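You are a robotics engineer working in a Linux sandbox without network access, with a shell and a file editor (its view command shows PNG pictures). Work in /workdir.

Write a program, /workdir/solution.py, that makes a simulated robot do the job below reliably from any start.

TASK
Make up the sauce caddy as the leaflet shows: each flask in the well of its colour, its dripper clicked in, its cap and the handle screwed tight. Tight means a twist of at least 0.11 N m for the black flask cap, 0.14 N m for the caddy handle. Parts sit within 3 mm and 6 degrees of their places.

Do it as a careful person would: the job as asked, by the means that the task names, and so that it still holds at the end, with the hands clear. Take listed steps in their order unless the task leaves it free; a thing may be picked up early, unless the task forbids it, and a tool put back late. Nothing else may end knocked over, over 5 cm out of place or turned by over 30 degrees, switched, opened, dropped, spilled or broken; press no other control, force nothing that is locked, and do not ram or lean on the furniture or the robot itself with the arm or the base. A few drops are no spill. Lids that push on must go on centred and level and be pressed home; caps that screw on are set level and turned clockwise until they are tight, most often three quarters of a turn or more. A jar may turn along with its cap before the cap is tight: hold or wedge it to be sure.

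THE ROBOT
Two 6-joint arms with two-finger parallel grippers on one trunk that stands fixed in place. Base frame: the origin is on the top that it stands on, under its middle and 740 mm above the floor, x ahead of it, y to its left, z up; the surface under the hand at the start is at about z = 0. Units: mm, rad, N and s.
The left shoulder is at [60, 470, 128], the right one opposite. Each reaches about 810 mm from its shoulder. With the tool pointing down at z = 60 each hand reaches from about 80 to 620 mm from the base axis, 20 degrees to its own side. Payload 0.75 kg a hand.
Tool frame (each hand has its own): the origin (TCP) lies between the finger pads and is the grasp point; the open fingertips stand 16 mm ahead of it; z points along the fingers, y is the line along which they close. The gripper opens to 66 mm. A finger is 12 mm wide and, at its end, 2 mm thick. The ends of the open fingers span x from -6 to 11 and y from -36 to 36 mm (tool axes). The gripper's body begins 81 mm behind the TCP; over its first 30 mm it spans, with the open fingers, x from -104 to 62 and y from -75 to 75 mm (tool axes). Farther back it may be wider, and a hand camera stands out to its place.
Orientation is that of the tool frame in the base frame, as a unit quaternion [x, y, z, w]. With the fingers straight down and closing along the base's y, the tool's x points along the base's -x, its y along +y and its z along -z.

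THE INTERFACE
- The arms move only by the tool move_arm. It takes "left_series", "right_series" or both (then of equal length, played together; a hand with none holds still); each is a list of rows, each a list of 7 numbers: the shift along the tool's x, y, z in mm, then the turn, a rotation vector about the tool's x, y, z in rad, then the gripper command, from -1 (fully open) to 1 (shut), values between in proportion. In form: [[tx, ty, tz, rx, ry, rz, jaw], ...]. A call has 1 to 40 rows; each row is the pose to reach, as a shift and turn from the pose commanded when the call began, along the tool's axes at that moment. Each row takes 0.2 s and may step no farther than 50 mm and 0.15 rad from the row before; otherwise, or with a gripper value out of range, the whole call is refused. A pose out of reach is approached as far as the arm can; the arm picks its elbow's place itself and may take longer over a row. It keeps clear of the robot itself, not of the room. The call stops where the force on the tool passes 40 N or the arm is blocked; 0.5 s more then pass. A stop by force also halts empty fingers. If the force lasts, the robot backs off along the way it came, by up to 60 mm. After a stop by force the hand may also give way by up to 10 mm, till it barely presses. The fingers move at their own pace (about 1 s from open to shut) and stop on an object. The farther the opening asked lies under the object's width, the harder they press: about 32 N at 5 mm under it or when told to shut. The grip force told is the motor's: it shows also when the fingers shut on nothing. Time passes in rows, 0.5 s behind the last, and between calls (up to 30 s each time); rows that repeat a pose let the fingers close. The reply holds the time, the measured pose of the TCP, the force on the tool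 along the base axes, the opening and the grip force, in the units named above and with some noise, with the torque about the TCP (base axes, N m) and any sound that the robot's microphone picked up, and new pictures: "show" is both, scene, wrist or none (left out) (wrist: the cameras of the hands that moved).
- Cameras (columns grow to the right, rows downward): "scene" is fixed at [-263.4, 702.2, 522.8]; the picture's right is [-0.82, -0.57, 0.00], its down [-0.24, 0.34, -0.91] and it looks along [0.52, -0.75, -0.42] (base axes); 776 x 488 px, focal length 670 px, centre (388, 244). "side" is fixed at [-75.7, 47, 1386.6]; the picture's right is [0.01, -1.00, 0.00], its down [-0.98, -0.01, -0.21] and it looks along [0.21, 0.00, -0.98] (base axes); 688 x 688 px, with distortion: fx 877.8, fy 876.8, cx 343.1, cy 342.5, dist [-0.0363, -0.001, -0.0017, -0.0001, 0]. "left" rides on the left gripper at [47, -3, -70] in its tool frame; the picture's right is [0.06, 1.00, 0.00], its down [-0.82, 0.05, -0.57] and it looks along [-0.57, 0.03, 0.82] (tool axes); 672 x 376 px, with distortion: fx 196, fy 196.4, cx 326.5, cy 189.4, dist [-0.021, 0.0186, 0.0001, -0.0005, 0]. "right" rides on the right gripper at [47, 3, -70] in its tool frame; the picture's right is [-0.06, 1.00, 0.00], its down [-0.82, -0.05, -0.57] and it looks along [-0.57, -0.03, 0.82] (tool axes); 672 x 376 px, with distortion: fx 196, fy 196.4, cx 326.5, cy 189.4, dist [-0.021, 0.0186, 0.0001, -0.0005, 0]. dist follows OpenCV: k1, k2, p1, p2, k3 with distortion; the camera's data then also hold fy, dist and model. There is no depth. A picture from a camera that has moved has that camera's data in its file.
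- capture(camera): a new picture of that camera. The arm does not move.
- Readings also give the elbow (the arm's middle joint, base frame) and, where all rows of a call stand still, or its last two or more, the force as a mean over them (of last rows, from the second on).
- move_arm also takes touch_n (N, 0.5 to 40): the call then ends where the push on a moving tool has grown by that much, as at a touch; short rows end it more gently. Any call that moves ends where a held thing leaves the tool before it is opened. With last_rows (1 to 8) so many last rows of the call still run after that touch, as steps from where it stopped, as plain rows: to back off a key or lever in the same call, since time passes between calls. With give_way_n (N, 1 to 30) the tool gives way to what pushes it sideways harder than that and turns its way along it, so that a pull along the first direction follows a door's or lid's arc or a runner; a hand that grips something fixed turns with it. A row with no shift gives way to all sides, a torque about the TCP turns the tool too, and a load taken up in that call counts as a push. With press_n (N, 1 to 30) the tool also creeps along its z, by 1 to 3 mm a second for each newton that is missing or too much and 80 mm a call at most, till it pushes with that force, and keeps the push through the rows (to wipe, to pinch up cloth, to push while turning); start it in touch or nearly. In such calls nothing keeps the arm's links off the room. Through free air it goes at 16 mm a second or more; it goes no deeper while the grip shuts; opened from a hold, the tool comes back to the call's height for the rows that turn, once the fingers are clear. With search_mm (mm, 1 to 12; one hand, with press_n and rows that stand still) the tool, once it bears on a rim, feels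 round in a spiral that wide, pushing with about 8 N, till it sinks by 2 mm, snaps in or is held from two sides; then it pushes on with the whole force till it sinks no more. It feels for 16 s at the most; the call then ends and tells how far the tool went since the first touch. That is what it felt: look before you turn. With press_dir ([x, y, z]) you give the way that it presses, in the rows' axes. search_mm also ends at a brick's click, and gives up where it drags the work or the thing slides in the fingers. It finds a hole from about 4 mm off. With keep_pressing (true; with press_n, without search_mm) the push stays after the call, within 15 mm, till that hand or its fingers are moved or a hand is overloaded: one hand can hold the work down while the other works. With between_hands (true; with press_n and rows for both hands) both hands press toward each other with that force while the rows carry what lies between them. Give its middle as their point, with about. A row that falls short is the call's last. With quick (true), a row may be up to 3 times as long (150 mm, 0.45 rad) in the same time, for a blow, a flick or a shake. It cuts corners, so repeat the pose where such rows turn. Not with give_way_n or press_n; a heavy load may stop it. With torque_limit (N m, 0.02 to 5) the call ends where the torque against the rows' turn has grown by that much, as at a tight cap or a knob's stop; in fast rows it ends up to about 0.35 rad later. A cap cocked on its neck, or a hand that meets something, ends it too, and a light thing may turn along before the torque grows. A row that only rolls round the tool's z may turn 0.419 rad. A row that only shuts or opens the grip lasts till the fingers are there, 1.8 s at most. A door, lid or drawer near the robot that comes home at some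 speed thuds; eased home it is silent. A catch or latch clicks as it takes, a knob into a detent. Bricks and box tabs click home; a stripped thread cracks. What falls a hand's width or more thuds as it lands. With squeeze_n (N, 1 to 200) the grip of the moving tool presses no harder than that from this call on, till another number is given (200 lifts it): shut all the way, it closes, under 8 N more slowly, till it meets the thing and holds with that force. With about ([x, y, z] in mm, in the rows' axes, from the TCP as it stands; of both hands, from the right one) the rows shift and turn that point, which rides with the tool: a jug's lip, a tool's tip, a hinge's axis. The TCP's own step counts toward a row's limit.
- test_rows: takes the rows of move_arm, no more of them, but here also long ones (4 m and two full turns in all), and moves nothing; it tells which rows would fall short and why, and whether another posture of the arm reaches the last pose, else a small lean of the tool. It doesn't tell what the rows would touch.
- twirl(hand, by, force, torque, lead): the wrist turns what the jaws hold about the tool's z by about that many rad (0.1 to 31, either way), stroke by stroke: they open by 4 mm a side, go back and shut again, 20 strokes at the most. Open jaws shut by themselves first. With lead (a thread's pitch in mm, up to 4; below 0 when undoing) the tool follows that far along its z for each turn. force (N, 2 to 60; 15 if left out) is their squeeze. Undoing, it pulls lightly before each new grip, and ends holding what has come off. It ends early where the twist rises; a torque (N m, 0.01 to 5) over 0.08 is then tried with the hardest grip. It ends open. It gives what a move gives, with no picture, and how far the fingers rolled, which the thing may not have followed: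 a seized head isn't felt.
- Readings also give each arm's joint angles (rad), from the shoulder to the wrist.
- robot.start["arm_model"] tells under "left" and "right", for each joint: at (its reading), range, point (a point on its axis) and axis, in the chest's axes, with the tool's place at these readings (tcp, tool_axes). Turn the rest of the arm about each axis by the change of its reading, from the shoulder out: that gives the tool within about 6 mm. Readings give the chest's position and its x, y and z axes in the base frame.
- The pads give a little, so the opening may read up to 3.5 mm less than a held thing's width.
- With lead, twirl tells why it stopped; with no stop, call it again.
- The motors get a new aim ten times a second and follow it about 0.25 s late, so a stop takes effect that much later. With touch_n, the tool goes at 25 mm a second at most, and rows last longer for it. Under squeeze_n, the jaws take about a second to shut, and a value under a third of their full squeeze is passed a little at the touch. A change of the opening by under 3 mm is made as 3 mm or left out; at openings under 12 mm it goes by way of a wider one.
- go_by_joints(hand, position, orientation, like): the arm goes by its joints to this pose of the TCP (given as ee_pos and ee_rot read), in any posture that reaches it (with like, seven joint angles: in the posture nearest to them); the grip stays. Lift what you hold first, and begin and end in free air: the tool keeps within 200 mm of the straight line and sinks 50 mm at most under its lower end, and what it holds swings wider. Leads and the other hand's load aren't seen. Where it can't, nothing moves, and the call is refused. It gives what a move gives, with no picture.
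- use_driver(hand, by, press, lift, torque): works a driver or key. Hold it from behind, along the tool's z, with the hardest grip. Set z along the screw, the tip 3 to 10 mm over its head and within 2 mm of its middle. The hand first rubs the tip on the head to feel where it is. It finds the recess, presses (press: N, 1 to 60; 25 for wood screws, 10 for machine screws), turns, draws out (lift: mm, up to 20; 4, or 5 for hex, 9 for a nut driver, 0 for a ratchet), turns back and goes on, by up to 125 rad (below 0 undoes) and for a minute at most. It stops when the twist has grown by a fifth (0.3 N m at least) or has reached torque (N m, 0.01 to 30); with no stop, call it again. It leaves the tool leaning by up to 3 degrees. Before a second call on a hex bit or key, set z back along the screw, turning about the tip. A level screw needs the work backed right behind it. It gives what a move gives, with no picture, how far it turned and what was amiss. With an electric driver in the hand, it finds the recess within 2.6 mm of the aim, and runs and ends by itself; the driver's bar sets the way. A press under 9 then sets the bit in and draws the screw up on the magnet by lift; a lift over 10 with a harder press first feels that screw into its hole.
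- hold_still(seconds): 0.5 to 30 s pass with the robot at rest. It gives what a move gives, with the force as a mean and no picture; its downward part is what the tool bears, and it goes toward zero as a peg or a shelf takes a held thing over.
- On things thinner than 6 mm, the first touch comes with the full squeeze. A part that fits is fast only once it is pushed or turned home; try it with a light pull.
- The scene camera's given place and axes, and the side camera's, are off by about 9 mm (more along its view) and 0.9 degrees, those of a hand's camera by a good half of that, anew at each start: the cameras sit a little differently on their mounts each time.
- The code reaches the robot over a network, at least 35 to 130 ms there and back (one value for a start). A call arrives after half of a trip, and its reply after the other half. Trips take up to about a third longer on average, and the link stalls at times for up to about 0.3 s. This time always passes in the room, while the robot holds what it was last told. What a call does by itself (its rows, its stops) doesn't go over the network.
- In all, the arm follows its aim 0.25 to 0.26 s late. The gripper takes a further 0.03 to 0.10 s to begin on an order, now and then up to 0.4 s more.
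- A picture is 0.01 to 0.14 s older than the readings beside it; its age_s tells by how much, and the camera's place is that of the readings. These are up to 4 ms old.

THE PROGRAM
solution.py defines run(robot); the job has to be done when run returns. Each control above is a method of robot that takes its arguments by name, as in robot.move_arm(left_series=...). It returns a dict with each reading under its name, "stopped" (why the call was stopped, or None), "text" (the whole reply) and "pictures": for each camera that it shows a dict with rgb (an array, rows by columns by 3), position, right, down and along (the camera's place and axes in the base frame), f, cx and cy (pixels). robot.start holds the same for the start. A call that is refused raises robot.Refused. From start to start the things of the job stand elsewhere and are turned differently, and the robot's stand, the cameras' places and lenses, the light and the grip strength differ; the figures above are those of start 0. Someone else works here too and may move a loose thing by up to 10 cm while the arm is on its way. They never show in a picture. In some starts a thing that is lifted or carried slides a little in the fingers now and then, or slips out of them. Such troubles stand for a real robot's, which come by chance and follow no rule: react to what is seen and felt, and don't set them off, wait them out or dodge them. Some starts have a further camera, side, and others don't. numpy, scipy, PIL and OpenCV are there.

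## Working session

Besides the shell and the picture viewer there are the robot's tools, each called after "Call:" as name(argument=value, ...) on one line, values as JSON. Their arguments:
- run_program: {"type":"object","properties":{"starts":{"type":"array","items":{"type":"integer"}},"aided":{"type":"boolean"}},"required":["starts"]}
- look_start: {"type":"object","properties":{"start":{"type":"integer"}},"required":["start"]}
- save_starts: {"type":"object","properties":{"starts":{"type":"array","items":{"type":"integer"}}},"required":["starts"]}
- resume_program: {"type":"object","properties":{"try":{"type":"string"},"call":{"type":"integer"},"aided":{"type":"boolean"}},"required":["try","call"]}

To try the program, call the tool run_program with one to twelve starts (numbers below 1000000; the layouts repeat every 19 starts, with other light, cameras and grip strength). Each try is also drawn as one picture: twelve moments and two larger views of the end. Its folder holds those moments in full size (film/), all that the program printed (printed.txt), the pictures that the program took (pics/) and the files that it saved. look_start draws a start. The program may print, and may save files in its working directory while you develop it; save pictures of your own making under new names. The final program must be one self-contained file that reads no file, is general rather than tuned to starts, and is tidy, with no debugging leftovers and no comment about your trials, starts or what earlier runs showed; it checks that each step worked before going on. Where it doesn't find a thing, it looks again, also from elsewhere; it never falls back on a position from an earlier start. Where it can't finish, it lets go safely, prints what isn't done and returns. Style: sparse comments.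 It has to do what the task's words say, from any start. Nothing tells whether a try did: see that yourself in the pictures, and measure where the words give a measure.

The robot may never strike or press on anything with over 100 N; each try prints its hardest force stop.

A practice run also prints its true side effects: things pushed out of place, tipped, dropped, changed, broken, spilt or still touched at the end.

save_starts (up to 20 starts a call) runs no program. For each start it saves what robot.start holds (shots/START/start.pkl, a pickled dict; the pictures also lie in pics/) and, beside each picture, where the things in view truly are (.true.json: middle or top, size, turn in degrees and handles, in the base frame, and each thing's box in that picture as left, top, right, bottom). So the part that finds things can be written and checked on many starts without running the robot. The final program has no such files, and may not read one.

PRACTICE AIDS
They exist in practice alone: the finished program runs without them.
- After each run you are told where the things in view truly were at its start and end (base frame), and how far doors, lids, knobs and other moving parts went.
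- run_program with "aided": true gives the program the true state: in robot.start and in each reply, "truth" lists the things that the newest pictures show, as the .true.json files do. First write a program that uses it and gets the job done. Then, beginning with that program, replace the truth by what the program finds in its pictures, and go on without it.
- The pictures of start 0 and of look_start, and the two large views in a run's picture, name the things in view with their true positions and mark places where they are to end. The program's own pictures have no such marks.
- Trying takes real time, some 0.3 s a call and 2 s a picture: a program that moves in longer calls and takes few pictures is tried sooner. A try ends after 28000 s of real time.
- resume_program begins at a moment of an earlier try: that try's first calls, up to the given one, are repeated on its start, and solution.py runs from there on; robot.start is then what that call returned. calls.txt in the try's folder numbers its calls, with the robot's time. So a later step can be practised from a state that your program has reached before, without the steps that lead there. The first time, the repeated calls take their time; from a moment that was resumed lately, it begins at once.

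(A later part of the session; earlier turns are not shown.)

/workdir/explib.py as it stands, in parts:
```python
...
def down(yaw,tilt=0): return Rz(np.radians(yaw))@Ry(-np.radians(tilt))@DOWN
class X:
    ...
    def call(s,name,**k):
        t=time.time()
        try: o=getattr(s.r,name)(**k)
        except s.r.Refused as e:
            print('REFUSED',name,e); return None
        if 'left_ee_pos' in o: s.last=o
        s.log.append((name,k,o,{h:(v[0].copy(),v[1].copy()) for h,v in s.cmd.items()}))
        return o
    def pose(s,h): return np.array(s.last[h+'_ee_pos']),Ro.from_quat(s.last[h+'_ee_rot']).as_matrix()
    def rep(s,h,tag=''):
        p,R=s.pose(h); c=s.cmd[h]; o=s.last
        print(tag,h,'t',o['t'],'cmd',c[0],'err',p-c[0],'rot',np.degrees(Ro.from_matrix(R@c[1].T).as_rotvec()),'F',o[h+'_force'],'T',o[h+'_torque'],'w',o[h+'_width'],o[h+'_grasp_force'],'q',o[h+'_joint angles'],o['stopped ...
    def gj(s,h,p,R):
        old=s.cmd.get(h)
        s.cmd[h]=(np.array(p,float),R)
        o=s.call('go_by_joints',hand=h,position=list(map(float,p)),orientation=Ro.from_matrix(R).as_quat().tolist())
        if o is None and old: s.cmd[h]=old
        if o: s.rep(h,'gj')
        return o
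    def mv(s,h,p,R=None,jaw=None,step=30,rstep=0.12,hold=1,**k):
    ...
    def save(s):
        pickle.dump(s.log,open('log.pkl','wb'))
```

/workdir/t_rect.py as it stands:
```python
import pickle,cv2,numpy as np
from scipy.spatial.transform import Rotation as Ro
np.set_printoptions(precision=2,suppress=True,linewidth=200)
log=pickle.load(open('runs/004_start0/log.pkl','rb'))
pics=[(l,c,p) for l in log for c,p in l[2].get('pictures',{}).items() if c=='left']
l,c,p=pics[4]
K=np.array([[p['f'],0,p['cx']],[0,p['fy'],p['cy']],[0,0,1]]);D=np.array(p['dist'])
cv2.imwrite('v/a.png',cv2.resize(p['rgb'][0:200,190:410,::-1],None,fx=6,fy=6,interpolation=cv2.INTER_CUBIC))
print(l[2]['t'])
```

View /workdir/v/a.png

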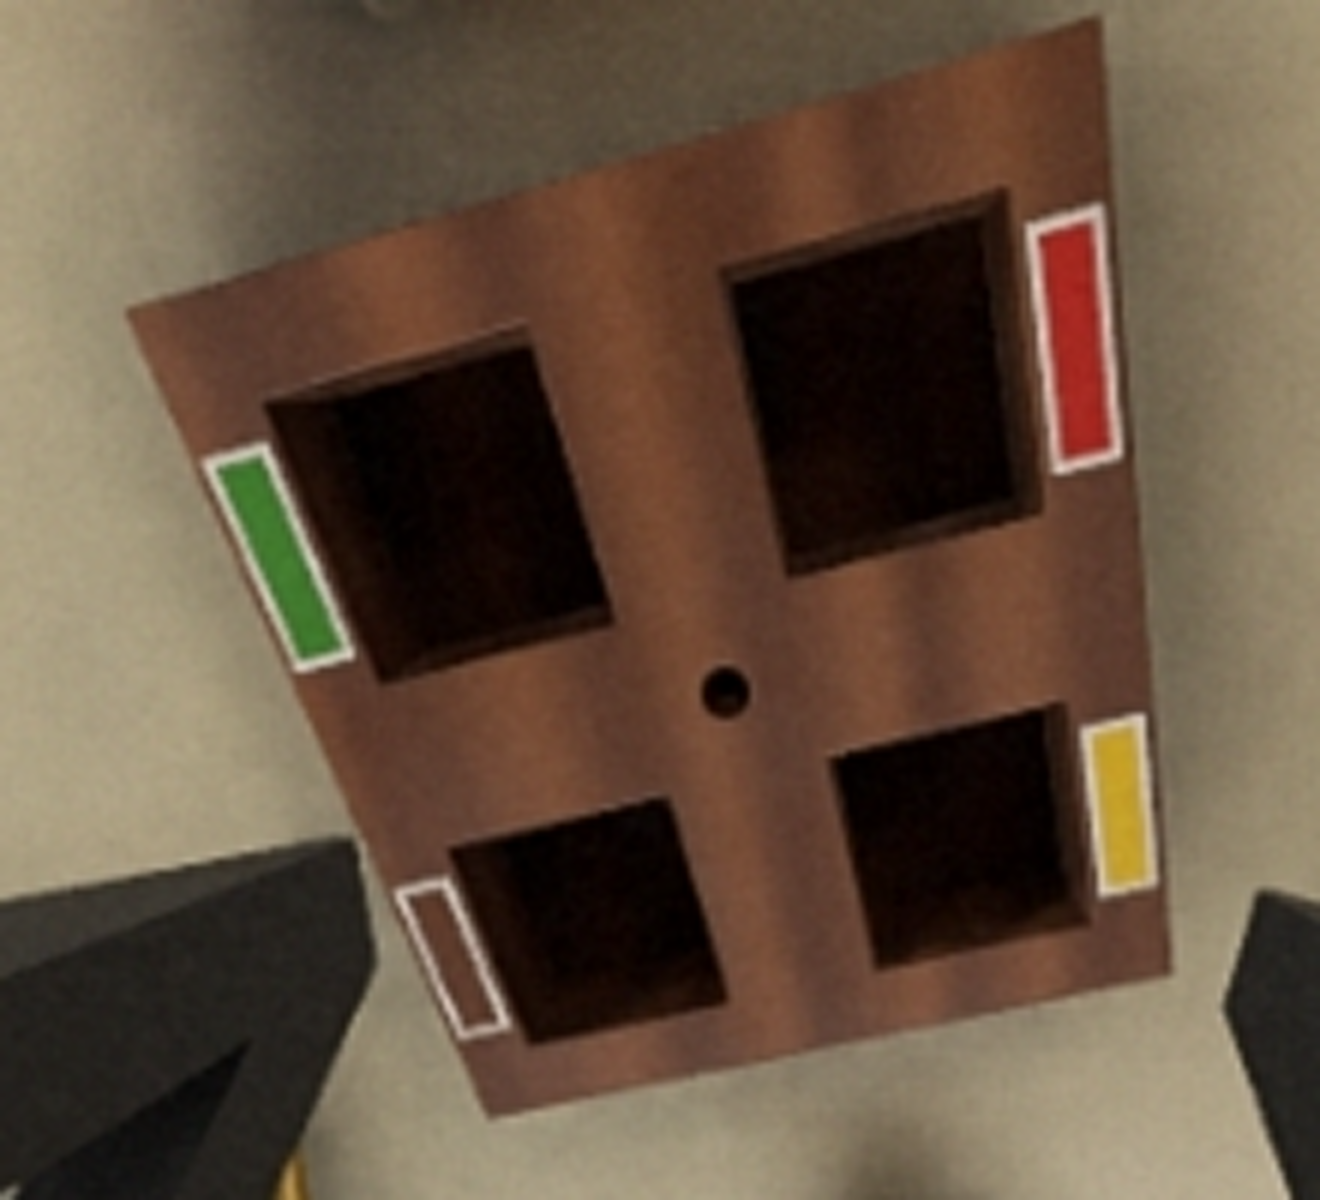

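```bash
cd /workdir; cat >> t_rect.py <<'E'
def px(a): return (np.array(a,float)+0.5)/6-0.5+[190,0]
# caddy frame: red at (-x,+y)
cor=px([(127,311),(1101,15),(1172,972),(490,1119)])
obj=np.array([(-74,-74,40),(-74,74,40),(74,74,40),(74,-74,40)],float)
ok,rv,tv=cv2.solvePnP(obj,cor,K,D,flags=cv2.SOLVEPNP_IPPE)
rv,tv=cv2.solvePnPRefineLM(obj,cor,K,D,rv,tv)
print(cv2.projectPoints(obj,rv,tv,K,D)[0][:,0]-cor)
R=cv2.Rodrigues(rv)[0];C=-R.T@tv.ravel()
def back(u):
    n=cv2.undistortPoints(px(u).reshape(-1,1,2),K,D)[:,0]
    d=np.c_[n,np.ones(len(n))]@R
    return (C+d*((40-C[2])/d[:,2:]))[:,:2]
for nm,u in dict(g=[(263,403),(527,324),(613,622),(381,686)],r=[(720,269),(1006,187),(1044,511),(789,579)],y=[(829,758),(1064,702),(1090,924),(877,971)],b=[(449,848),(667,797),(729,1001),(530,1046)],lg=[(203,459),(268,440),(355,657),(298,673)],lr=[(1025,223),(1103,202),(1122,460),(1054,477)],ly=[(1080,726),(1145,712),(1157,888),(1099,900)],lb=[(395,888),(450,876),(511,1030),(462,1041)],h=[(726,692),(701,692),(751,692)]).items(): print(nm,back(u).tolist().__repr__()[:0],np.round(back(u),1).tolist())
Rw=Ro.from_euler('z',-85,degrees=True).as_matrix()
print('cam true',Rw@C+[281,52,0],'given',p['position'])
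Rg=np.array([p['right'],p['down'],p['along']]).T
print(np.degrees(Ro.from_matrix(Rw@R.T@Rg.T).as_rotvec()))
E
python t_rect.py
```

```text
8.2
[[-0.1  -0.1 ]
 [-0.09  0.1 ]
 [ 0.15  0.07]
 [ 0.12 -0.09]]
g  [[-58.6, -59.7], [-59.0, -15.6], [-15.5, -16.3], [-14.9, -59.5]]
r  [[-58.9, 15.1], [-58.8, 58.7], [-15.6, 58.8], [-15.1, 15.0]]
y  [[15.7, 14.9], [15.7, 58.4], [59.5, 58.5], [59.5, 15.0]]
b  [[15.4, -59.3], [15.7, -16.1], [59.0, -16.0], [59.2, -59.4]]
lg  [[-53.8, -72.6], [-53.9, -61.3], [-20.5, -61.9], [-20.3, -72.7]]
lr  [[-54.1, 60.9], [-53.9, 72.5], [-20.0, 72.2], [-20.1, 61.1]]
ly  [[20.6, 60.8], [20.8, 72.6], [55.0, 72.2], [54.8, 60.7]]
lb  [[20.4, -72.5], [20.6, -61.3], [54.7, -61.9], [54.7, -72.8]]
h  [[0.2, -0.4], [-0.9, -4.7], [1.2, 4.0]]
cam true [299.71  95.3  259.5 ] given [297.5 102.7 261.4]
[ 1.39 -1.7  -1.86]
```

```bash
cd /workdir; cat > kin.py <<'E'
import numpy as np
from scipy.spatial.transform import Rotation as Ro
def rot(v): return Ro.from_rotvec(v).as_matrix()
def rvec(R): return Ro.from_matrix(R).as_rotvec()
def Rz(a): c,s=np.cos(a),np.sin(a); return np.array([[c,-s,0],[s,c,0],[0,0,1.]])
def Ry(a): c,s=np.cos(a),np.sin(a); return np.array([[c,0,s],[0,1.,0],[-s,0,c]])
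def Rx(a): c,s=np.cos(a),np.sin(a); return np.array([[1.,0,0],[0,c,-s],[0,s,c]])
SH={'left':np.array([60,470,128.]),'right':np.array([60,-470,128.])}
SG={'left':np.array([-1,1,1,-1,1,-1.]),'right':np.ones(6)}
UP=np.array([59.55,0,300.]);FORE=300.;HAND=199.8
def q6(h,q): return np.array(q)[[0,1,3,4,5,6]]*SG[h]
def chain(h,q):
    R0=Rz(q[0]);R1=R0@Ry(q[1]);e=SH[h]+R1@UP;R2=R1@Ry(q[2]);w=e+R2[:,2]*FORE
    R3=R2@Rz(q[3]);R4=R3@Ry(q[4]);R5=R4@Rz(q[5]);p=w+R5[:,2]*HAND
    ax=np.array([[0,0,1.],R0[:,1],R0[:,1],R2[:,2],R3[:,1],R4[:,2]]);pt=np.array([SH[h],SH[h],e,w,w,w])
    return p,R5,ax,pt
def fk(h,q): return chain(h,q)[:2]
def ik(h,p,R,like=None):
    w=p-R[:,2]*HAND-SH[h]; q0=np.arctan2(w[1],w[0]); r=np.hypot(w[0],w[1]); d=np.hypot(r,w[2]); L=np.linalg.norm(UP); a0=np.arctan2(UP[0],UP[2])
    c=(d*d-L*L-FORE*FORE)/(2*L*FORE)
    b=np.arccos(np.clip(c,-1,1)); q2=b+a0
    q1=np.arctan2(r,w[2])-np.arctan2(FORE*np.sin(b),L+FORE*np.cos(b))-a0
    M=(Rz(q0)@Ry(q1+q2)).T@R
    q4=np.arccos(np.clip(M[2,2],-1,1)); q3=np.arctan2(M[1,2],M[0,2]); q5=np.arctan2(M[2,1],-M[2,0])
    return np.array([q0,q1,q2,q3,q4,q5])
E
python - <<'E'
import pickle
from kin import *
np.set_printoptions(precision=1,suppress=True,linewidth=200)
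log=pickle.load(open('runs/004_start0/log.pkl','rb'))
prev={}
for l in log[1:]:
    if l[0]=='capture': continue
    h=l[1].get('hand') or ('left' if 'left_series' in l[1] else 'right')
    o=l[2];q=q6(h,o[h+'_joint angles']);p=np.array(o[h+'_ee_pos']);R=Ro.from_quat(o[h+'_ee_rot']).as_matrix()
    qc=ik(h,*l[3][h]); qr=ik(h,p,R)
    d=np.sign(qc-prev.get(h,qc));prev[h]=qc
    print(h[0],'fk-read',fk(h,q)[0]-p,'q-ik',(q-qr)*1e3,'err mrad',(q-qc)*1e3,'dir',d, np.round(q/0.001534,1))
E
```

```text
r fk-read [-0.2  0.  -0.1] q-ik [ 0.6 -0.5  0.8 -0.1 -0.3 -1.3] err mrad [ 7.9 21.5 -4.3 -2.   7.2  3.9] dir [0. 0. 0. 0. 0. 0.] [ 349.4 -158.4 1135.6   -1.3 1086.7  346.8]
l fk-read [ 0.4  0.2 -0. ] q-ik [ 1.4  1.4 -2.  -1.   2.2  1.5] err mrad [-1.6 32.8  2.  -2.  -0.3 -3.6] dir [0. 0. 0. 0. 0. 0.] [-614.1  254.9  700.8   -1.3 1114.7 -615.4]
l fk-read [-0.1  0.   0.1] q-ik [ 0.7  0.4 -1.  -1.9  1.3  2.7] err mrad [ 4.2  4.4 11.7 -2.  -3.7 10.2] dir [-1.  1.  1.  0. -1. -1.] [-676.   274.4  713.2   -1.3 1068.4 -672.1]
l fk-read [ 0.3  0.4 -0.5] q-ik [ 0.6  1.3 -0.5  0.9  2.   0.4] err mrad [ 3.7 13.9  7.7  2.   6.8 -8.9] dir [-1. -1.  1.  0. -1.  1.] [-691.7  279.   713.2    1.3 1074.3 -131. ]
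l fk-read [ 0.1  0.2 -0.2] q-ik [ 0.6 -0.2  1.1 -0.4 -0.2 -0. ] err mrad [ 3.7 13.9  9.7  2.  -4.2 -5.6] dir [0. 0. 0. 0. 0. 1.] [-691.7  279.   714.5    1.3 1067.1  440. ]
l fk-read [ 0.5 -0.1  0.5] q-ik [ 0.5 -0.3 -1.2  0.9 -0.2  0.8] err mrad [ 3.7 12.5  1.7  2.   4.2 -4.7] dir [ 0.  1.  1.  0. -1.  1.] [-691.7  279.7  815.5    1.3  964.8  895.7]
l fk-read [-0.6 -0.4 -0. ] q-ik [-1.2  0.3 -0.4 -0.5  0.3  0.7] err mrad [-0.3 10.8  1.1  2.   1.6  3.9] dir [ 0.  1.  1.  0. -1. -1.] [-694.3  293.4  879.4    1.3  884.   332.5]
l fk-read [-0.3 -0.1  0.1] q-ik [-0.8 -1.   1.4  0.6 -1.4  2.4] err mrad [-5.2  3.1 25.5  2.  -6.2  4.3] dir [ 1.  1. -1.  0. -1. -1.] [-676.   327.9  874.8    1.3  859.8  297.3]
l fk-read [-0.3 -0.2 -0.7] q-ik [-0.4  0.   2.4 -0.9 -2.   1.2] err mrad [ 1.7 30.7  6.5  2.   7.2  9.1] dir [-1. -1. -1.  0.  1. -1.] [-693.   296.   659.1    1.3 1121.9 -119.3]
l fk-read [-0.4  0.1  0.1] q-ik [-0.8  0.4 -0.7  0.3  2.3  0.2] err mrad [-5.7 28.3 -2.  -0.   4.1  8. ] dir [ 1. -1.  1.  0. -1. -1.] [-662.3  -18.3 1083.4   -0.  1002.6 -243.8]
l fk-read [-0.   0.1  0.3] q-ik [-0.2  1.2 -2.3  0.5  3.5 -0.4] err mrad [-3.7  8.8 -1.6 -0.   5.2  7. ] dir [ 0.  1.  1.  0. -1.  0.] [-661.   -18.3 1178.6   -0.   895.7 -244.5]
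l fk-read [ 0.2  0.5 -0.5] q-ik [0.9 0.9 0.6 0.5 0.9 0.7] err mrad [-3.7  7.5  0.8 -0.   4.1  7. ] dir [ 0.  1.  1.  0. -1.  0.] [-661.    -9.1 1213.2   -0.   852.  -244.5]
l fk-read [ 0.1  0.  -0.1] q-ik [ 0.5  1.1 -1.  -0.5  1.4  0.5] err mrad [-3.7 25.3 13.  -0.   0.1  7. ] dir [ 0. -1. -1.  0.  1.  0.] [-661.   -20.2 1093.2   -0.  1000.  -244.5]
l fk-read [ 0.1 -0.  -0.3] q-ik [ 1.4  1.   0.  -1.8  0.1  0.4] err mrad [-4.4 15.4  3.1 -0.  -3.1  2.6] dir [ 1. -1.  1.  0.  1. -1.] [-305.1 -185.1 1204.7   -0.  1038.5 -300.5]
r fk-read [0.  0.1 0.2] q-ik [ 0.3  1.  -2.1 -0.2  2.2  0.3] err mrad [-10.3   5.9  18.4   0.    5.1 -12.3] dir [ 1.  1. -1.  0. -1.  1.] [ 517.6   44.3 1091.3    0.   931.6  516.3]
r fk-read [-0.4  0.4 -0.2] q-ik [ 1.1  0.7 -0.2  0.5 -0.3 -1.3] err mrad [-3.  11.8 -2.6  2.   2.2 -6. ] dir [ 1.  1.  1.  0. -1.  1.] [ 592.6  128.4 1151.2    1.3  775.7  590.6]
r fk-read [-0.3 -0.3 -0.2] q-ik [-0.5  0.   0.8  1.7  0.8 -0.4] err mrad [-7.2 10.3 -0.9  2.   5.1 -7.2] dir [ 1.  1.  1.  0. -1.  1.] [ 596.5  143.4 1189.     1.3  724.9  596.5]
r fk-read [0.1 0.  0.3] q-ik [-0.9  0.1 -1.4  2.6  2.3 -3.5] err mrad [  8.8  21.3  -1.7 -15.6   5.8  18.2] dir [-1. -1.  1.  1. -1. -1.] [ 578.9  -37.8 1438.1  103.7  331.2 -183.2]
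r fk-read [-0.3 -0.1 -0. ] q-ik [ 0.7 -0.1 -0.1  1.6  1.  -1.1] err mrad [-4.5  3.2 20.6 -2.2 -7.3  0.4] dir [ 1.  1. -1. -1.  1.  1.] [ 940.    50.2 1440.7 -629.1  663.6 1327.9]
r fk-read [-0.4  0.1 -0.2] q-ik [ 1.1  1.6 -0.5  0.5  1.7 -1.4] err mrad [ 9.9 16.6 -0.4 -5.  -1.8  5.9] dir [-1. -1.  1.  1.  1. -1.] [ 555.4 -185.1 1517.6   -3.3  724.9  552.8]
r fk-read [-0.1 -0.2 -0.1] q-ik [-0.4  0.6 -0.3  0.   1.4 -1.2] err mrad [ 7.9 -3.1  2.4 -5.   4.1  3.9] dir [ 0.  1.  1.  0. -1. -1.] [ 554.1 -152.5 1565.8   -3.3  636.9  551.5]
r fk-read [-0.2  0.2  0. ] q-ik [ 1.3  1.  -1.3 -1.   1.5  1.8] err mrad [-3.5 -0.3 25.  -2.  -2.2 10.7] dir [ 1.  1. -1.  0.  1. -1.] [ 777.1   16.9 1213.8   -1.3  831.8  103.7]
r fk-read [-0.1 -0.1  0. ] q-ik [ 0.7 -0.1  0.2 -1.1  0.6 -0.5] err mrad [-2.8  5.3 17.5 -3.   0.6  6.4] dir [ 1.  1. -1.  0. -1. -1.] [ 833.8  129.7 1204.    -2.   729.5  -70.4]
r fk-read [0.1 0.1 0.2] q-ik [-0.1  0.1 -0.8 -0.1  0.2 -2.2] err mrad [  6.3  24.3 -11.6   0.   15.7  -7.5] dir [-1.  1. -1.  0.  1.  1.] [ 731.4  422.4  581.5    0.  1062.6   39.8]
```

```bash
cd /workdir; cat >> explib.py <<'E'
LO=np.array([-3.05,-1.81,0.035,-3.05,-1.83,-3.05]);HI=np.array([3.05,1.22,3.10,3.05,2.19,3.05])
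def qnow(x,h): return ik(h,*x.pose(h))
def mvq(x,h,q,step=35,rstep=0.13,hold=1,jaw=None,**k):
    if jaw is not None: x.jaw[h]=jaw
    p0,R0=x.cmd[h];q0=ik(h,p0,R0)
    for n in range(1,200):
        P=[fk(h,q0+(q-q0)*i/n) for i in range(n+1)]
        if all(np.linalg.norm(a[0]-b[0])<step and np.linalg.norm(rvec(a[1].T@b[1]))<rstep for a,b in zip(P,P[1:])): break
    P=P[1:]+[P[-1]]*hold
    while P:
        Q,P=P[:20],P[20:]
        p0,R0=x.cmd[h]
        rows=[[float(v) for v in list(R0.T@(p-p0))+list(rvec(R0.T@R))+[x.jaw[h]]] for p,R in Q]
        x.cmd[h]=Q[-1]
        o=x.call('move_arm',**{h+'_series':rows},**({} if P else k))
    return o
E
cat > body.py <<'E'
def run(robot):
    x=X(robot); rng=np.random.default_rng(1)
    T={t['name']:t for t in robot.start['truth']}
    C=np.array(T['sauce caddy']['centre'][:2])
    home={'left':[280,380,260],'right':[280,-380,260]}
    for h in ['right','left']: x.gj(h,home[h],down(0))
    for h in ['right','left']:
        sg=1 if h=='left' else -1
        n=0
        while n<36:
            p=np.array([rng.uniform(130,370),sg*rng.uniform(-30,330),rng.uniform(175,290)])
            d=C-p[:2]
            if np.hypot(*d)>300: continue
            yaw=np.degrees(np.arctan2(d[1],d[0]))+rng.uniform(-25,25) if np.hypot(*d)>50 else -sg*60+rng.uniform(-120,120)
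            if np.hypot(*d)<25: continue
            t=rng.normal(0,0.15,2)*(n%3==0)
            R=rot([t[0],t[1],0])@down(yaw)
            q=ik(h,p,R)
            if np.linalg.norm(fk(h,q)[0]-p)>0.1 or q[2]<0.5 or (q<LO+.1).any() or (q>HI-.1).any() or abs(q[5])>2.4: continue
            o=mvq(x,h,q,hold=2,show='wrist'); n+=1
            if o is None or o['stopped']: x.rep(h,'!!')
        mvq(x,h,ik(h,np.array([*C,170.]),down(-sg*50)))
        # small steps
        for ax in range(3):
            for st,k in [(2,8),(-2,12),(2,8)]:
                for i in range(k):
                    p=x.cmd[h][0].copy();p[ax]+=st
                    x.mv(h,p,hold=0)
        mvq(x,h,ik(h,np.array(home[h],float),down(0)))
    x.save()
E
cat kin.py explib.py body.py > solution.py
```

```text
(no output)
```

Call:
run_program(starts=[14,11,33], aided=true)

```text
start 14: the program ran to its end; ended at 339 s after 249 calls; force stops 0; side effects: none; picture: runs/005_start14/film.png
truly, at the start (base frame, mm): sauce caddy middle [243.0, 23.0, 20.0], turned -83.0 degrees; red sauce flask middle [319.0, 260.0, 62.0], turned 122.0 degrees; yellow sauce flask middle [325.0, 180.0, 62.0], turned 38.0 degrees; green sauce flask middle [217.0, 235.0, 62.0], turned 132.0 degrees; brown sauce flask middle [114.0, 159.0, 62.0], turned 19.0 degrees; white dripper middle [312.0, -102.0, 34.0], turned -88.0 degrees; black flask cap middle [228.0, -142.0, 16.0], turned -168.0 degrees; white dripper middle [313.0, -144.0, 34.0], turned -88.0 degrees; black flask cap middle [427.0, -79.0, 16.0], turned 119.0 degrees; white dripper middle [314.0, -186.0, 34.0], turned -88.0 degrees; black flask cap middle [139.0, -181.0, 16.0], turned 138.0 degrees; white dripper middle [316.0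, -228.0, 34.0], turned -88.0 degrees; black flask cap middle [437.0, -168.0, 16.0], turned -108.0 degrees; caddy handle middle [85.0, -252.0, 10.0], turned -78.0 degrees; dripper holder middle [314.0, -186.0, 15.0], turned -88.0 degrees; leaflet middle [589.0, 34.0, 133.0], turned -95.0 degrees
truly, at the end (base frame, mm): sauce caddy middle [243.0, 23.0, 20.0], turned -83.0 degrees; red sauce flask middle [319.0, 260.0, 62.0], turned 122.0 degrees; yellow sauce flask middle [325.0, 180.0, 62.0], turned 38.0 degrees; green sauce flask middle [217.0, 235.0, 62.0], turned 132.0 degrees; brown sauce flask middle [114.0, 159.0, 62.0], turned 19.0 degrees; white dripper middle [312.0, -102.0, 34.0], turned -88.0 degrees; black flask cap middle [228.0, -142.0, 16.0], turned -168.0 degrees; white dripper middle [313.0, -144.0, 34.0], turned -88.0 degrees; black flask cap middle [427.0, -79.0, 16.0], turned 119.0 degrees; white dripper middle [314.0, -186.0, 34.0], turned -88.0 degrees; black flask cap middle [139.0, -181.0, 16.0], turned 138.0 degrees; white dripper middle [316.0, -228.0, 34.0], turned -88.0 degrees; black flask cap middle [437.0, -168.0, 16.0], turned -108.0 degrees; caddy handle middle [85.0, -252.0, 10.0], turned -78.0 degrees; dripper holder middle [314.0, -186.0, 15.0], turned -88.0 degrees
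1.559, 0.288] None
mv left t 325.4 cmd [251.  31. 170.] err [ -0.6  -0.7 -15.8] rot [ 1.77  0.82 -0.05] F [4.2, -8.8, 1.7] T [0.12, 0.0, 0.05] w 66.0 0.0 q [1.162, 0.459, 0.0, 1.166, 0.0, 1.55, 0.288] None
mv left t 326.3 cmd [251.  31. 168.] err [ -0.8  -0.8 -14.8] rot [ 1.72  0.71 -0.05] F [3.3, -9.4, 1.1] T [0.12, 0.01, 0.01] w 66.0 0.1 q [1.162, 0.459, 0.0, 1.171, 0.0, 1.545, 0.288] None
mv left t 327.1 cmd [251.  31. 166.] err [ -1.   -0.5 -15.1] rot [ 1.77  0.82 -0.05] F [4.0, -8.7, 1.6] T [0.08, 0.01, 0.0] w 66.0 0.2 q [1.162, 0.459, 0.0, 1.178, 0.0, 1.539, 0.288] None
mv left t 327.9 cmd [251.  31. 164.] err [ -0.9  -0.  -16.1] rot [ 1.92  0.87 -0.05] F [2.5, -9.8, 1.2] T [0.05, 0.01, 0.03] w 66.0 0.0 q [1.162, 0.459, 0.0, 1.189, 0.0, 1.531, 0.288] None
mv left t 328.8 cmd [251.  31. 162.] err [ -0.9  -0.2 -15.7] rot [ 1.77  0.82 -0.05] F [4.3, -9.3, 1.2] T [0.11, -0.02, 0.04] w 66.0 0.0 q [1.162, 0.459, 0.0, 1.194, 0.0, 1.524, 0.288] None
mv left t 329.6 cmd [251.  31. 164.] err [ -1.5   1.2 -17.6] rot [ 2.08  0.93 -0.05] F [0.0, -1.2, -2.3] T [-0.09, -0.01, 0.05] w 66.0 0.1 q [1.162, 0.459, 0.0, 1.194, 0.0, 1.531, 0.288] None
mv left t 330.4 cmd [251.  31. 166.] err [ -1.8   1.7 -19.4] rot [ 2.23  0.98 -0.05] F [-0.3, 0.1, -3.7] T [-0.07, -0.06, 0.04] w 66.0 0.1 q [1.162, 0.459, 0.0, 1.194, 0.0, 1.534, 0.288] None
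mv left t 331.2 cmd [251.  31. 168.] err [ -1.7   0.8 -18.1] rot [ 2.12  1.03 -0.16] F [-1.2, 2.1, -2.8] T [-0.08, -0.07, 0.07] w 66.0 0.0 q [1.162, 0.459, 0.0, 1.183, 0.0, 1.541, 0.288] None
mv left t 332.0 cmd [251.  31. 170.] err [ -1.5   0.7 -17.2] rot [ 2.12  1.03 -0.05] F [-1.2, 1.3, -3.1] T [-0.04, -0.06, 0.06] w 66.0 0.1 q [1.162, 0.459, 0.0, 1.173, 0.0, 1.552, 0.288] None
mv left t 332.8 cmd [251.  31. 172.] err [ -1.5   1.  -19. ] rot [ 2.23  0.98 -0.05] F [-1.7, 0.0, -3.7] T [-0.03, -0.03, 0.04] w 66.0 0.2 q [1.162, 0.459, 0.0, 1.173, 0.0, 1.553, 0.288] None
mv left t 333.6 cmd [251.  31. 174.] err [ -1.4   1.1 -18.9] rot [ 2.23  0.98 -0.05] F [-0.7, -0.2, -3.7] T [-0.07, -0.05, 0.01] w 66.0 0.2 q [1.162, 0.459, 0.0, 1.164, 0.0, 1.562, 0.288] None
mv left t 334.4 cmd [251.  31. 176.] err [ -1.4   1.  -19.9] rot [ 2.23  0.98 -0.05] F [-0.2, -0.6, -3.7] T [-0.04, -0.05, 0.03] w 66.0 0.0 q [1.162, 0.459, 0.0, 1.161, 0.0, 1.566, 0.288] None
mv left t 335.2 cmd [251.  31. 178.] err [ -1.7   2.  -21.3] rot [ 2.53  1.09 -0.05] F [0.5, -0.3, -3.2] T [-0.09, -0.03, 0.05] w 66.0 0.0 q [1.162, 0.459, 0.0, 1.159, 0.0, 1.571, 0.288] None

start 11: the program ran to its end; ended at 339 s after 249 calls; force stops 0; side effects: none; picture: runs/005_start11/film.png
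truly, at the start (base frame, mm): sauce caddy middle [204.0, 17.0, 20.0], turned 0.0 degrees; red sauce flask middle [240.0, 367.0, 62.0], turned 157.0 degrees; yellow sauce flask middle [387.0, 142.0, 62.0], turned 110.0 degrees; green sauce flask middle [469.0, 242.0, 62.0], turned 136.0 degrees; brown sauce flask middle [252.0, 229.0, 62.0], turned -157.0 degrees; white dripper middle [314.0, -106.0, 34.0], turned -92.0 degrees; black flask cap middle [436.0, -224.0, 16.0], turned -69.0 degrees; white dripper middle [313.0, -148.0, 34.0], turned -92.0 degrees; black flask cap middle [134.0, -338.0, 16.0], turned 42.0 degrees; white dripper middle [312.0, -190.0, 34.0], turned -92.0 degrees; black flask cap middle [308.0, -401.0, 16.0], turned 0.0 degrees; white dripper middle [311.0, -232.0, 34.0], turned -92.0 degrees; black flask cap middle [352.0, -33.0, 16.0], turned -138.0 degrees; caddy handle middle [162.0, -204.0, 10.0], turned 174.0 degrees; dripper holder middle [312.0, -190.0, 15.0], turned -92.0 degrees; leaflet middle [596.0, -49.0, 133.0], turned -93.0 degrees
truly, at the end (base frame, mm): sauce caddy middle [204.0, 17.0, 20.0], turned 0.0 degrees; red sauce flask middle [240.0, 367.0, 62.0], turned 157.0 degrees; yellow sauce flask middle [387.0, 142.0, 62.0], turned 110.0 degrees; green sauce flask middle [469.0, 242.0, 62.0], turned 136.0 degrees; brown sauce flask middle [252.0, 229.0, 62.0], turned -157.0 degrees; white dripper middle [314.0, -106.0, 34.0], turned -92.0 degrees; black flask cap middle [436.0, -224.0, 16.0], turned -69.0 degrees; white dripper middle [313.0, -148.0, 34.0], turned -92.0 degrees; black flask cap middle [134.0, -338.0, 16.0], turned 42.0 degrees; white dripper middle [312.0, -190.0, 34.0], turned -92.0 degrees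; black flask cap middle [308.0, -401.0, 16.0], turned 0.0 degrees; white dripper middle [311.0, -232.0, 34.0], turned -92.0 degrees; black flask cap middle [352.0, -33.0, 16.0], turned -138.0 degrees; caddy handle middle [162.0, -204.0, 10.0], turned 174.0 degrees; dripper holder middle [312.0, -190.0, 15.0], turned -92.0 degrees
 1.543, 0.368] None
mv left t 325.9 cmd [212.  25. 170.] err [ -1.   -0.7 -14.3] rot [ 1.98  0.72 -0.05] F [2.7, -9.6, 2.0] T [0.08, -0.04, 0.0] w 66.0 0.1 q [1.244, 0.428, 0.0, 1.215, 0.0, 1.536, 0.368] None
mv left t 326.6 cmd [212.  25. 168.] err [ -1.5   0.2 -16.1] rot [ 2.08  0.67 -0.16] F [2.6, -9.7, 0.3] T [0.06, 0.01, 0.03] w 66.0 0.1 q [1.244, 0.426, 0.0, 1.229, 0.0, 1.525, 0.368] None
mv left t 327.4 cmd [212.  25. 166.] err [ -1.3  -0.1 -15.3] rot [ 1.93  0.62 -0.05] F [2.9, -10.6, 1.8] T [0.08, -0.02, 0.02] w 66.0 0.1 q [1.244, 0.426, 0.0, 1.232, 0.0, 1.52, 0.368] None
mv left t 328.1 cmd [212.  25. 164.] err [ -1.2  -0.5 -14. ] rot [ 1.83  0.67 -0.05] F [2.2, -7.8, 1.0] T [0.09, 0.0, 0.03] w 66.0 0.0 q [1.244, 0.426, 0.0, 1.234, 0.0, 1.515, 0.368] None
mv left t 328.9 cmd [212.  25. 162.] err [ -1.4  -0.2 -13.8] rot [ 1.93  0.62 -0.05] F [2.8, -9.4, 1.6] T [0.1, -0.01, 0.03] w 66.0 0.0 q [1.244, 0.426, 0.0, 1.241, 0.0, 1.51, 0.368] None
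mv left t 329.6 cmd [212.  25. 164.] err [ -1.6   0.6 -16. ] rot [ 2.13  0.78 -0.05] F [0.6, -2.5, -2.0] T [-0.04, -0.05, 0.0] w 66.0 0.1 q [1.244, 0.426, 0.0, 1.241, 0.0, 1.515, 0.368] None
mv left t 330.4 cmd [212.  25. 166.] err [ -1.8   1.2 -18. ] rot [ 2.28  0.83 -0.05] F [-0.1, -1.4, -2.3] T [-0.07, -0.06, 0.01] w 66.0 0.1 q [1.244, 0.426, 0.0, 1.241, 0.0, 1.518, 0.368] None
mv left t 331.2 cmd [212.  25. 168.] err [ -2.1   2.2 -20.1] rot [ 2.44  0.89 -0.16] F [0.1, -1.0, -4.2] T [-0.07, -0.03, 0.02] w 66.0 0.0 q [1.244, 0.426, 0.0, 1.241, 0.0, 1.522, 0.368] None
mv left t 331.9 cmd [212.  25. 170.] err [ -1.9   1.9 -19.1] rot [ 2.54  0.84 -0.16] F [-1.4, 1.2, -2.8] T [-0.05, -0.02, 0.02] w 66.0 0.0 q [1.244, 0.426, 0.0, 1.232, 0.0, 1.531, 0.368] None
mv left t 332.7 cmd [212.  25. 172.] err [ -2.2   2.1 -20.1] rot [ 2.69  0.89 -0.05] F [-0.9, 1.6, -3.9] T [-0.04, -0.05, 0.04] w 66.0 0.0 q [1.244, 0.426, 0.0, 1.227, 0.0, 1.538, 0.368] None
mv left t 333.4 cmd [212.  25. 174.] err [ -1.7   1.7 -19.2] rot [ 2.54  0.84 -0.05] F [-1.3, 2.1, -3.9] T [-0.03, -0.05, 0.09] w 66.0 0.1 q [1.244, 0.426, 0.0, 1.218, 0.0, 1.545, 0.368] None
mv left t 334.2 cmd [212.  25. 176.] err [ -2.1   2.  -20.4] rot [ 2.59  0.94 -0.16] F [-0.7, 0.1, -3.8] T [-0.06, -0.05, 0.03] w 66.0 0.1 q [1.244, 0.426, 0.0, 1.216, 0.0, 1.548, 0.368] None
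mv left t 334.9 cmd [212.  25. 178.] err [ -2.3   2.9 -20.9] rot [ 2.74  1.   -0.05] F [0.1, -1.4, -3.8] T [-0.07, -0.03, 0.04] w 66.0 0.1 q [1.244, 0.424, 0.0, 1.215, 0.0, 1.555, 0.368] None

start 33: the program ran to its end; ended at 329 s after 249 calls; force stops 0; side effects: none; picture: runs/005_start33/film.png
truly, at the start (base frame, mm): sauce caddy middle [243.0, 23.0, 20.0], turned -83.0 degrees; red sauce flask middle [319.0, 260.0, 62.0], turned 122.0 degrees; yellow sauce flask middle [325.0, 180.0, 62.0], turned 38.0 degrees; green sauce flask middle [217.0, 235.0, 62.0], turned 132.0 degrees; brown sauce flask middle [114.0, 159.0, 62.0], turned 19.0 degrees; white dripper middle [312.0, -102.0, 34.0], turned -88.0 degrees; black flask cap middle [228.0, -142.0, 16.0], turned -168.0 degrees; white dripper middle [313.0, -144.0, 34.0], turned -88.0 degrees; black flask cap middle [427.0, -79.0, 16.0], turned 119.0 degrees; white dripper middle [314.0, -186.0, 34.0], turned -88.0 degrees; black flask cap middle [139.0, -181.0, 16.0], turned 138.0 degrees; white dripper middle [316.0, -228.0, 34.0], turned -88.0 degrees; black flask cap middle [437.0, -168.0, 16.0], turned -108.0 degrees; caddy handle middle [85.0, -252.0, 10.0], turned -78.0 degrees; dripper holder middle [314.0, -186.0, 15.0], turned -88.0 degrees; leaflet middle [589.0, 34.0, 133.0], turned -95.0 degrees
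truly, at the end (base frame, mm): sauce caddy middle [243.0, 23.0, 20.0], turned -83.0 degrees; red sauce flask middle [319.0, 260.0, 62.0], turned 122.0 degrees; yellow sauce flask middle [325.0, 180.0, 62.0], turned 38.0 degrees; green sauce flask middle [217.0, 235.0, 62.0], turned 132.0 degrees; brown sauce flask middle [114.0, 159.0, 62.0], turned 19.0 degrees; white dripper middle [312.0, -102.0, 34.0], turned -88.0 degrees; black flask cap middle [228.0, -142.0, 16.0], turned -168.0 degrees; white dripper middle [313.0, -144.0, 34.0], turned -88.0 degrees; black flask cap middle [427.0, -79.0, 16.0], turned 119.0 degrees; white dripper middle [314.0, -186.0, 34.0], turned -88.0 degrees; black flask cap middle [139.0, -181.0, 16.0], turned 138.0 degrees; white dripper middle [316.0, -228.0, 34.0], turned -88.0 degrees; black flask cap middle [437.0, -168.0, 16.0], turned -108.0 degrees; caddy handle middle [85.0, -252.0, 10.0], turned -78.0 degrees; dripper holder middle [314.0, -186.0, 15.0], turned -88.0 degrees
 w 66.1 0.1 q [1.164, 0.461, 0.0, 1.159, 0.0, 1.557, 0.293] None
mv left t 316.1 cmd [251.  31. 170.] err [ -1.6  -1.1 -16.7] rot [1.87 0.77 0.1 ] F [2.5, -9.7, 1.0] T [0.06, 0.08, 0.1] w 66.1 0.1 q [1.164, 0.461, 0.0, 1.168, 0.0, 1.55, 0.293] None
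mv left t 316.9 cmd [251.  31. 168.] err [ -1.7  -1.  -16.4] rot [1.93 0.87 0.05] F [3.7, -9.8, 1.9] T [0.01, 0.1, 0.06] w 66.1 0.0 q [1.164, 0.461, 0.0, 1.173, 0.0, 1.545, 0.293] None
mv left t 317.7 cmd [251.  31. 166.] err [ -1.6  -1.1 -15.4] rot [1.88 0.77 0.05] F [4.2, -10.1, 2.5] T [0.05, 0.1, 0.07] w 66.1 0.2 q [1.164, 0.461, 0.0, 1.176, 0.0, 1.539, 0.293] None
mv left t 318.5 cmd [251.  31. 164.] err [ -1.6  -1.2 -15.2] rot [1.67 0.87 0.05] F [3.6, -9.0, 0.6] T [0.04, 0.05, 0.03] w 66.1 0.1 q [1.164, 0.461, 0.0, 1.183, 0.0, 1.532, 0.293] None
mv left t 319.3 cmd [251.  31. 162.] err [ -1.9  -0.5 -16.7] rot [1.93 0.87 0.05] F [3.7, -9.8, 1.0] T [0.04, 0.04, 0.06] w 66.1 0.0 q [1.164, 0.461, 0.0, 1.194, 0.0, 1.524, 0.293] None
mv left t 320.1 cmd [251.  31. 164.] err [ -2.8   1.1 -18.8] rot [2.23 0.98 0.05] F [-0.7, 0.4, -2.7] T [-0.09, 0.02, 0.07] w 66.1 0.0 q [1.164, 0.461, 0.0, 1.196, 0.0, 1.531, 0.293] None
mv left t 320.9 cmd [251.  31. 166.] err [ -2.7   1.3 -19.8] rot [2.38 1.04 0.05] F [-1.2, -0.1, -3.2] T [-0.07, -0.01, 0.05] w 66.1 0.1 q [1.164, 0.461, 0.0, 1.192, 0.0, 1.534, 0.293] None
mv left t 321.6 cmd [251.  31. 168.] err [ -2.9   1.9 -20.9] rot [2.53 1.09 0.05] F [-0.8, -1.4, -3.9] T [-0.1, 0.06, 0.08] w 66.1 0.0 q [1.164, 0.461, 0.0, 1.189, 0.0, 1.543, 0.293] None
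mv left t 322.4 cmd [251.  31. 170.] err [ -2.6   1.8 -21.1] rot [2.53 1.09 0.05] F [-1.2, -0.8, -3.7] T [-0.07, 0.03, 0.09] w 66.1 0.1 q [1.164, 0.461, 0.0, 1.183, 0.0, 1.548, 0.293] None
mv left t 323.2 cmd [251.  31. 172.] err [ -2.5   1.  -20.5] rot [2.53 1.09 0.05] F [-1.0, -0.1, -3.3] T [-0.05, 0.03, 0.09] w 66.1 0.0 q [1.164, 0.461, 0.0, 1.175, 0.0, 1.553, 0.293] None
mv left t 323.9 cmd [251.  31. 174.] err [ -2.4   1.3 -20.1] rot [2.53 1.09 0.2 ] F [-0.2, -0.4, -3.3] T [-0.08, 0.02, 0.08] w 66.1 0.1 q [1.164, 0.461, 0.0, 1.166, 0.0, 1.564, 0.293] None
mv left t 324.7 cmd [251.  31. 176.] err [ -2.1   1.4 -20.8] rot [2.53 1.09 0.2 ] F [-0.5, -0.6, -2.5] T [-0.04, 0.04, 0.1] w 66.1 0.0 q [1.164, 0.461, 0.0, 1.162, 0.0, 1.567, 0.293] None
mv left t 325.5 cmd [251.  31. 178.] err [ -2.5   1.7 -21.8] rot [2.53 1.09 0.2 ] F [0.4, -1.1, -4.3] T [-0.09, 0.0, 0.05] w 66.1 0.1 q [1.164, 0.459, 0.0, 1.161, 0.0, 1.573, 0.293] None
```

```bash
cd /workdir; python -c "import matplotlib; print(matplotlib.__version__)"; cat > plot.py <<'E'
import cv2,numpy as np
COL=[(0,0,220),(0,150,0),(220,0,0),(0,150,200),(200,0,200),(150,150,0),(0,0,0),(120,120,120)]
def panel(series,w=600,h=220,title='',line=True):
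    im=np.full((h,w,3),255,np.uint8)
    xs=np.concatenate([np.ravel(s[0]) for s in series]);ys=np.concatenate([np.ravel(s[1]) for s in series])
    x0,x1,y0,y1=xs.min(),xs.max()+1e-9,ys.min(),ys.max()+1e-9
    f=lambda x,y:(int(45+(x-x0)/(x1-x0)*(w-55)),int(h-18-(y-y0)/(y1-y0)*(h-36)))
    for y in np.linspace(y0,y1,5):
        cv2.line(im,f(x0,y),f(x1,y),(225,225,225));cv2.putText(im,'%.3g'%y,(0,f(x0,y)[1]+4),0,0.38,(0,0,0))
    for x in np.linspace(x0,x1,5): cv2.putText(im,'%.3g'%x,(f(x,y0)[0]-20,h-3),0,0.38,(0,0,0))
    for i,(x,y) in enumerate(series):
        P=[f(a,b) for a,b in zip(x,y)]
        for p in P: cv2.circle(im,p,2,COL[i%8],-1)
        if line: cv2.polylines(im,[np.array(P)],False,COL[i%8])
    cv2.putText(im,title,(50,12),0,0.45,(0,0,0))
    return im
def grid(ps,cols,out):
    while len(ps)%cols: ps.append(ps[0]*0+255)
    cv2.imwrite(out,np.vstack([np.hstack(ps[i:i+cols]) for i in range(0,len(ps),cols)]))
E
cat > t_steps.py <<'E'
import pickle
from kin import *
from plot import *
ps=[]
for run in ['005_start14']:
  log=pickle.load(open(f'runs/{run}/log.pkl','rb'))
  for h in ['right','left']:
    L=[l for l in log if l[0]=='move_arm' and h+'_series' in l[1] and len(l[1][h+'_series'])==1 and 'show' not in l[1]]
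    qc=np.array([ik(h,*l[3][h]) for l in L]);qr=np.array([ik(h,np.array(l[2][h+'_ee_pos']),Ro.from_quat(l[2][h+'_ee_rot']).as_matrix()) for l in L])
    n=np.arange(len(L))
    for j in [0,1,2,4,5]:
        ps.append(panel([(n,(qc[:,j]-qc[0,j])*1e3),(n,(qr[:,j]-qc[0,j])*1e3),(n,(qr[:,j]-qc[:,j])*1e3)],w=900,h=240,title=f'{h} j{j}'))
ps=[ps[i//2+5*(i%2)] for i in range(10)]
grid(ps,2,'v/a.png')
E
python t_steps.py
```

```text
Traceback (most recent call last):
  File "<string>", line 1, in <module>
    import matplotlib; print(matplotlib.__version__)
    ^^^^^^^^^^^^^^^^^
ModuleNotFoundError: No module named 'matplotlib'
```

View /workdir/v/a.png

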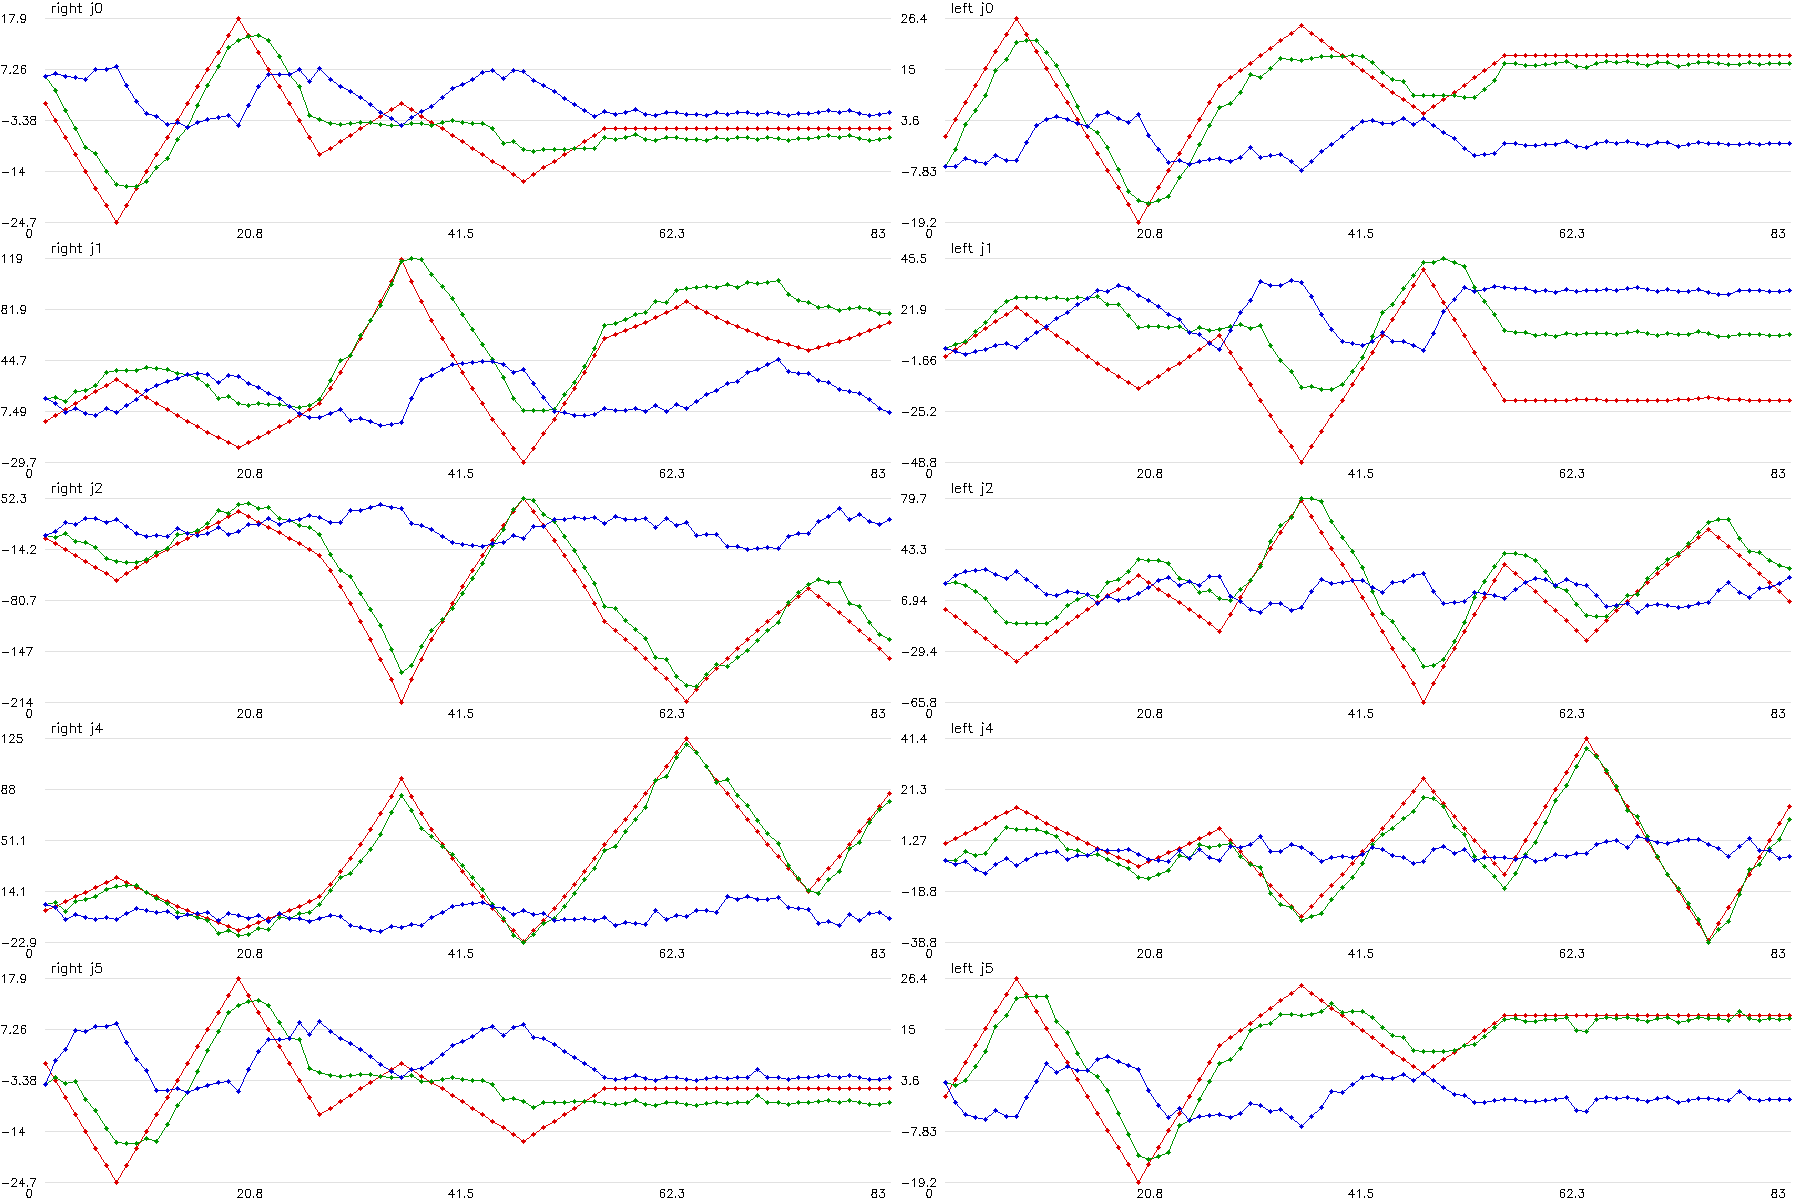

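```bash
cd /workdir; python - <<'E'
import pickle,cv2,numpy as np
ims=[]
for s in range(0,38,2):
    st=pickle.load(open(f'shots/{s}/start.pkl','rb'))
    h=['left','right'][(s//2)%2]
    im=st['pictures'][h]['rgb'][:,:,::-1].copy();cv2.putText(im,f'{s}{h}',(5,25),0,0.8,(0,255,255),2);ims.append(cv2.resize(im,None,fx=.7,fy=.7,interpolation=cv2.INTER_AREA))
ims.append(ims[0]*0)
cv2.imwrite('v/a.png',np.vstack([np.hstack(ims[i:i+4]) for i in range(0,20,4)]))
E
```

```text
(no output)
```

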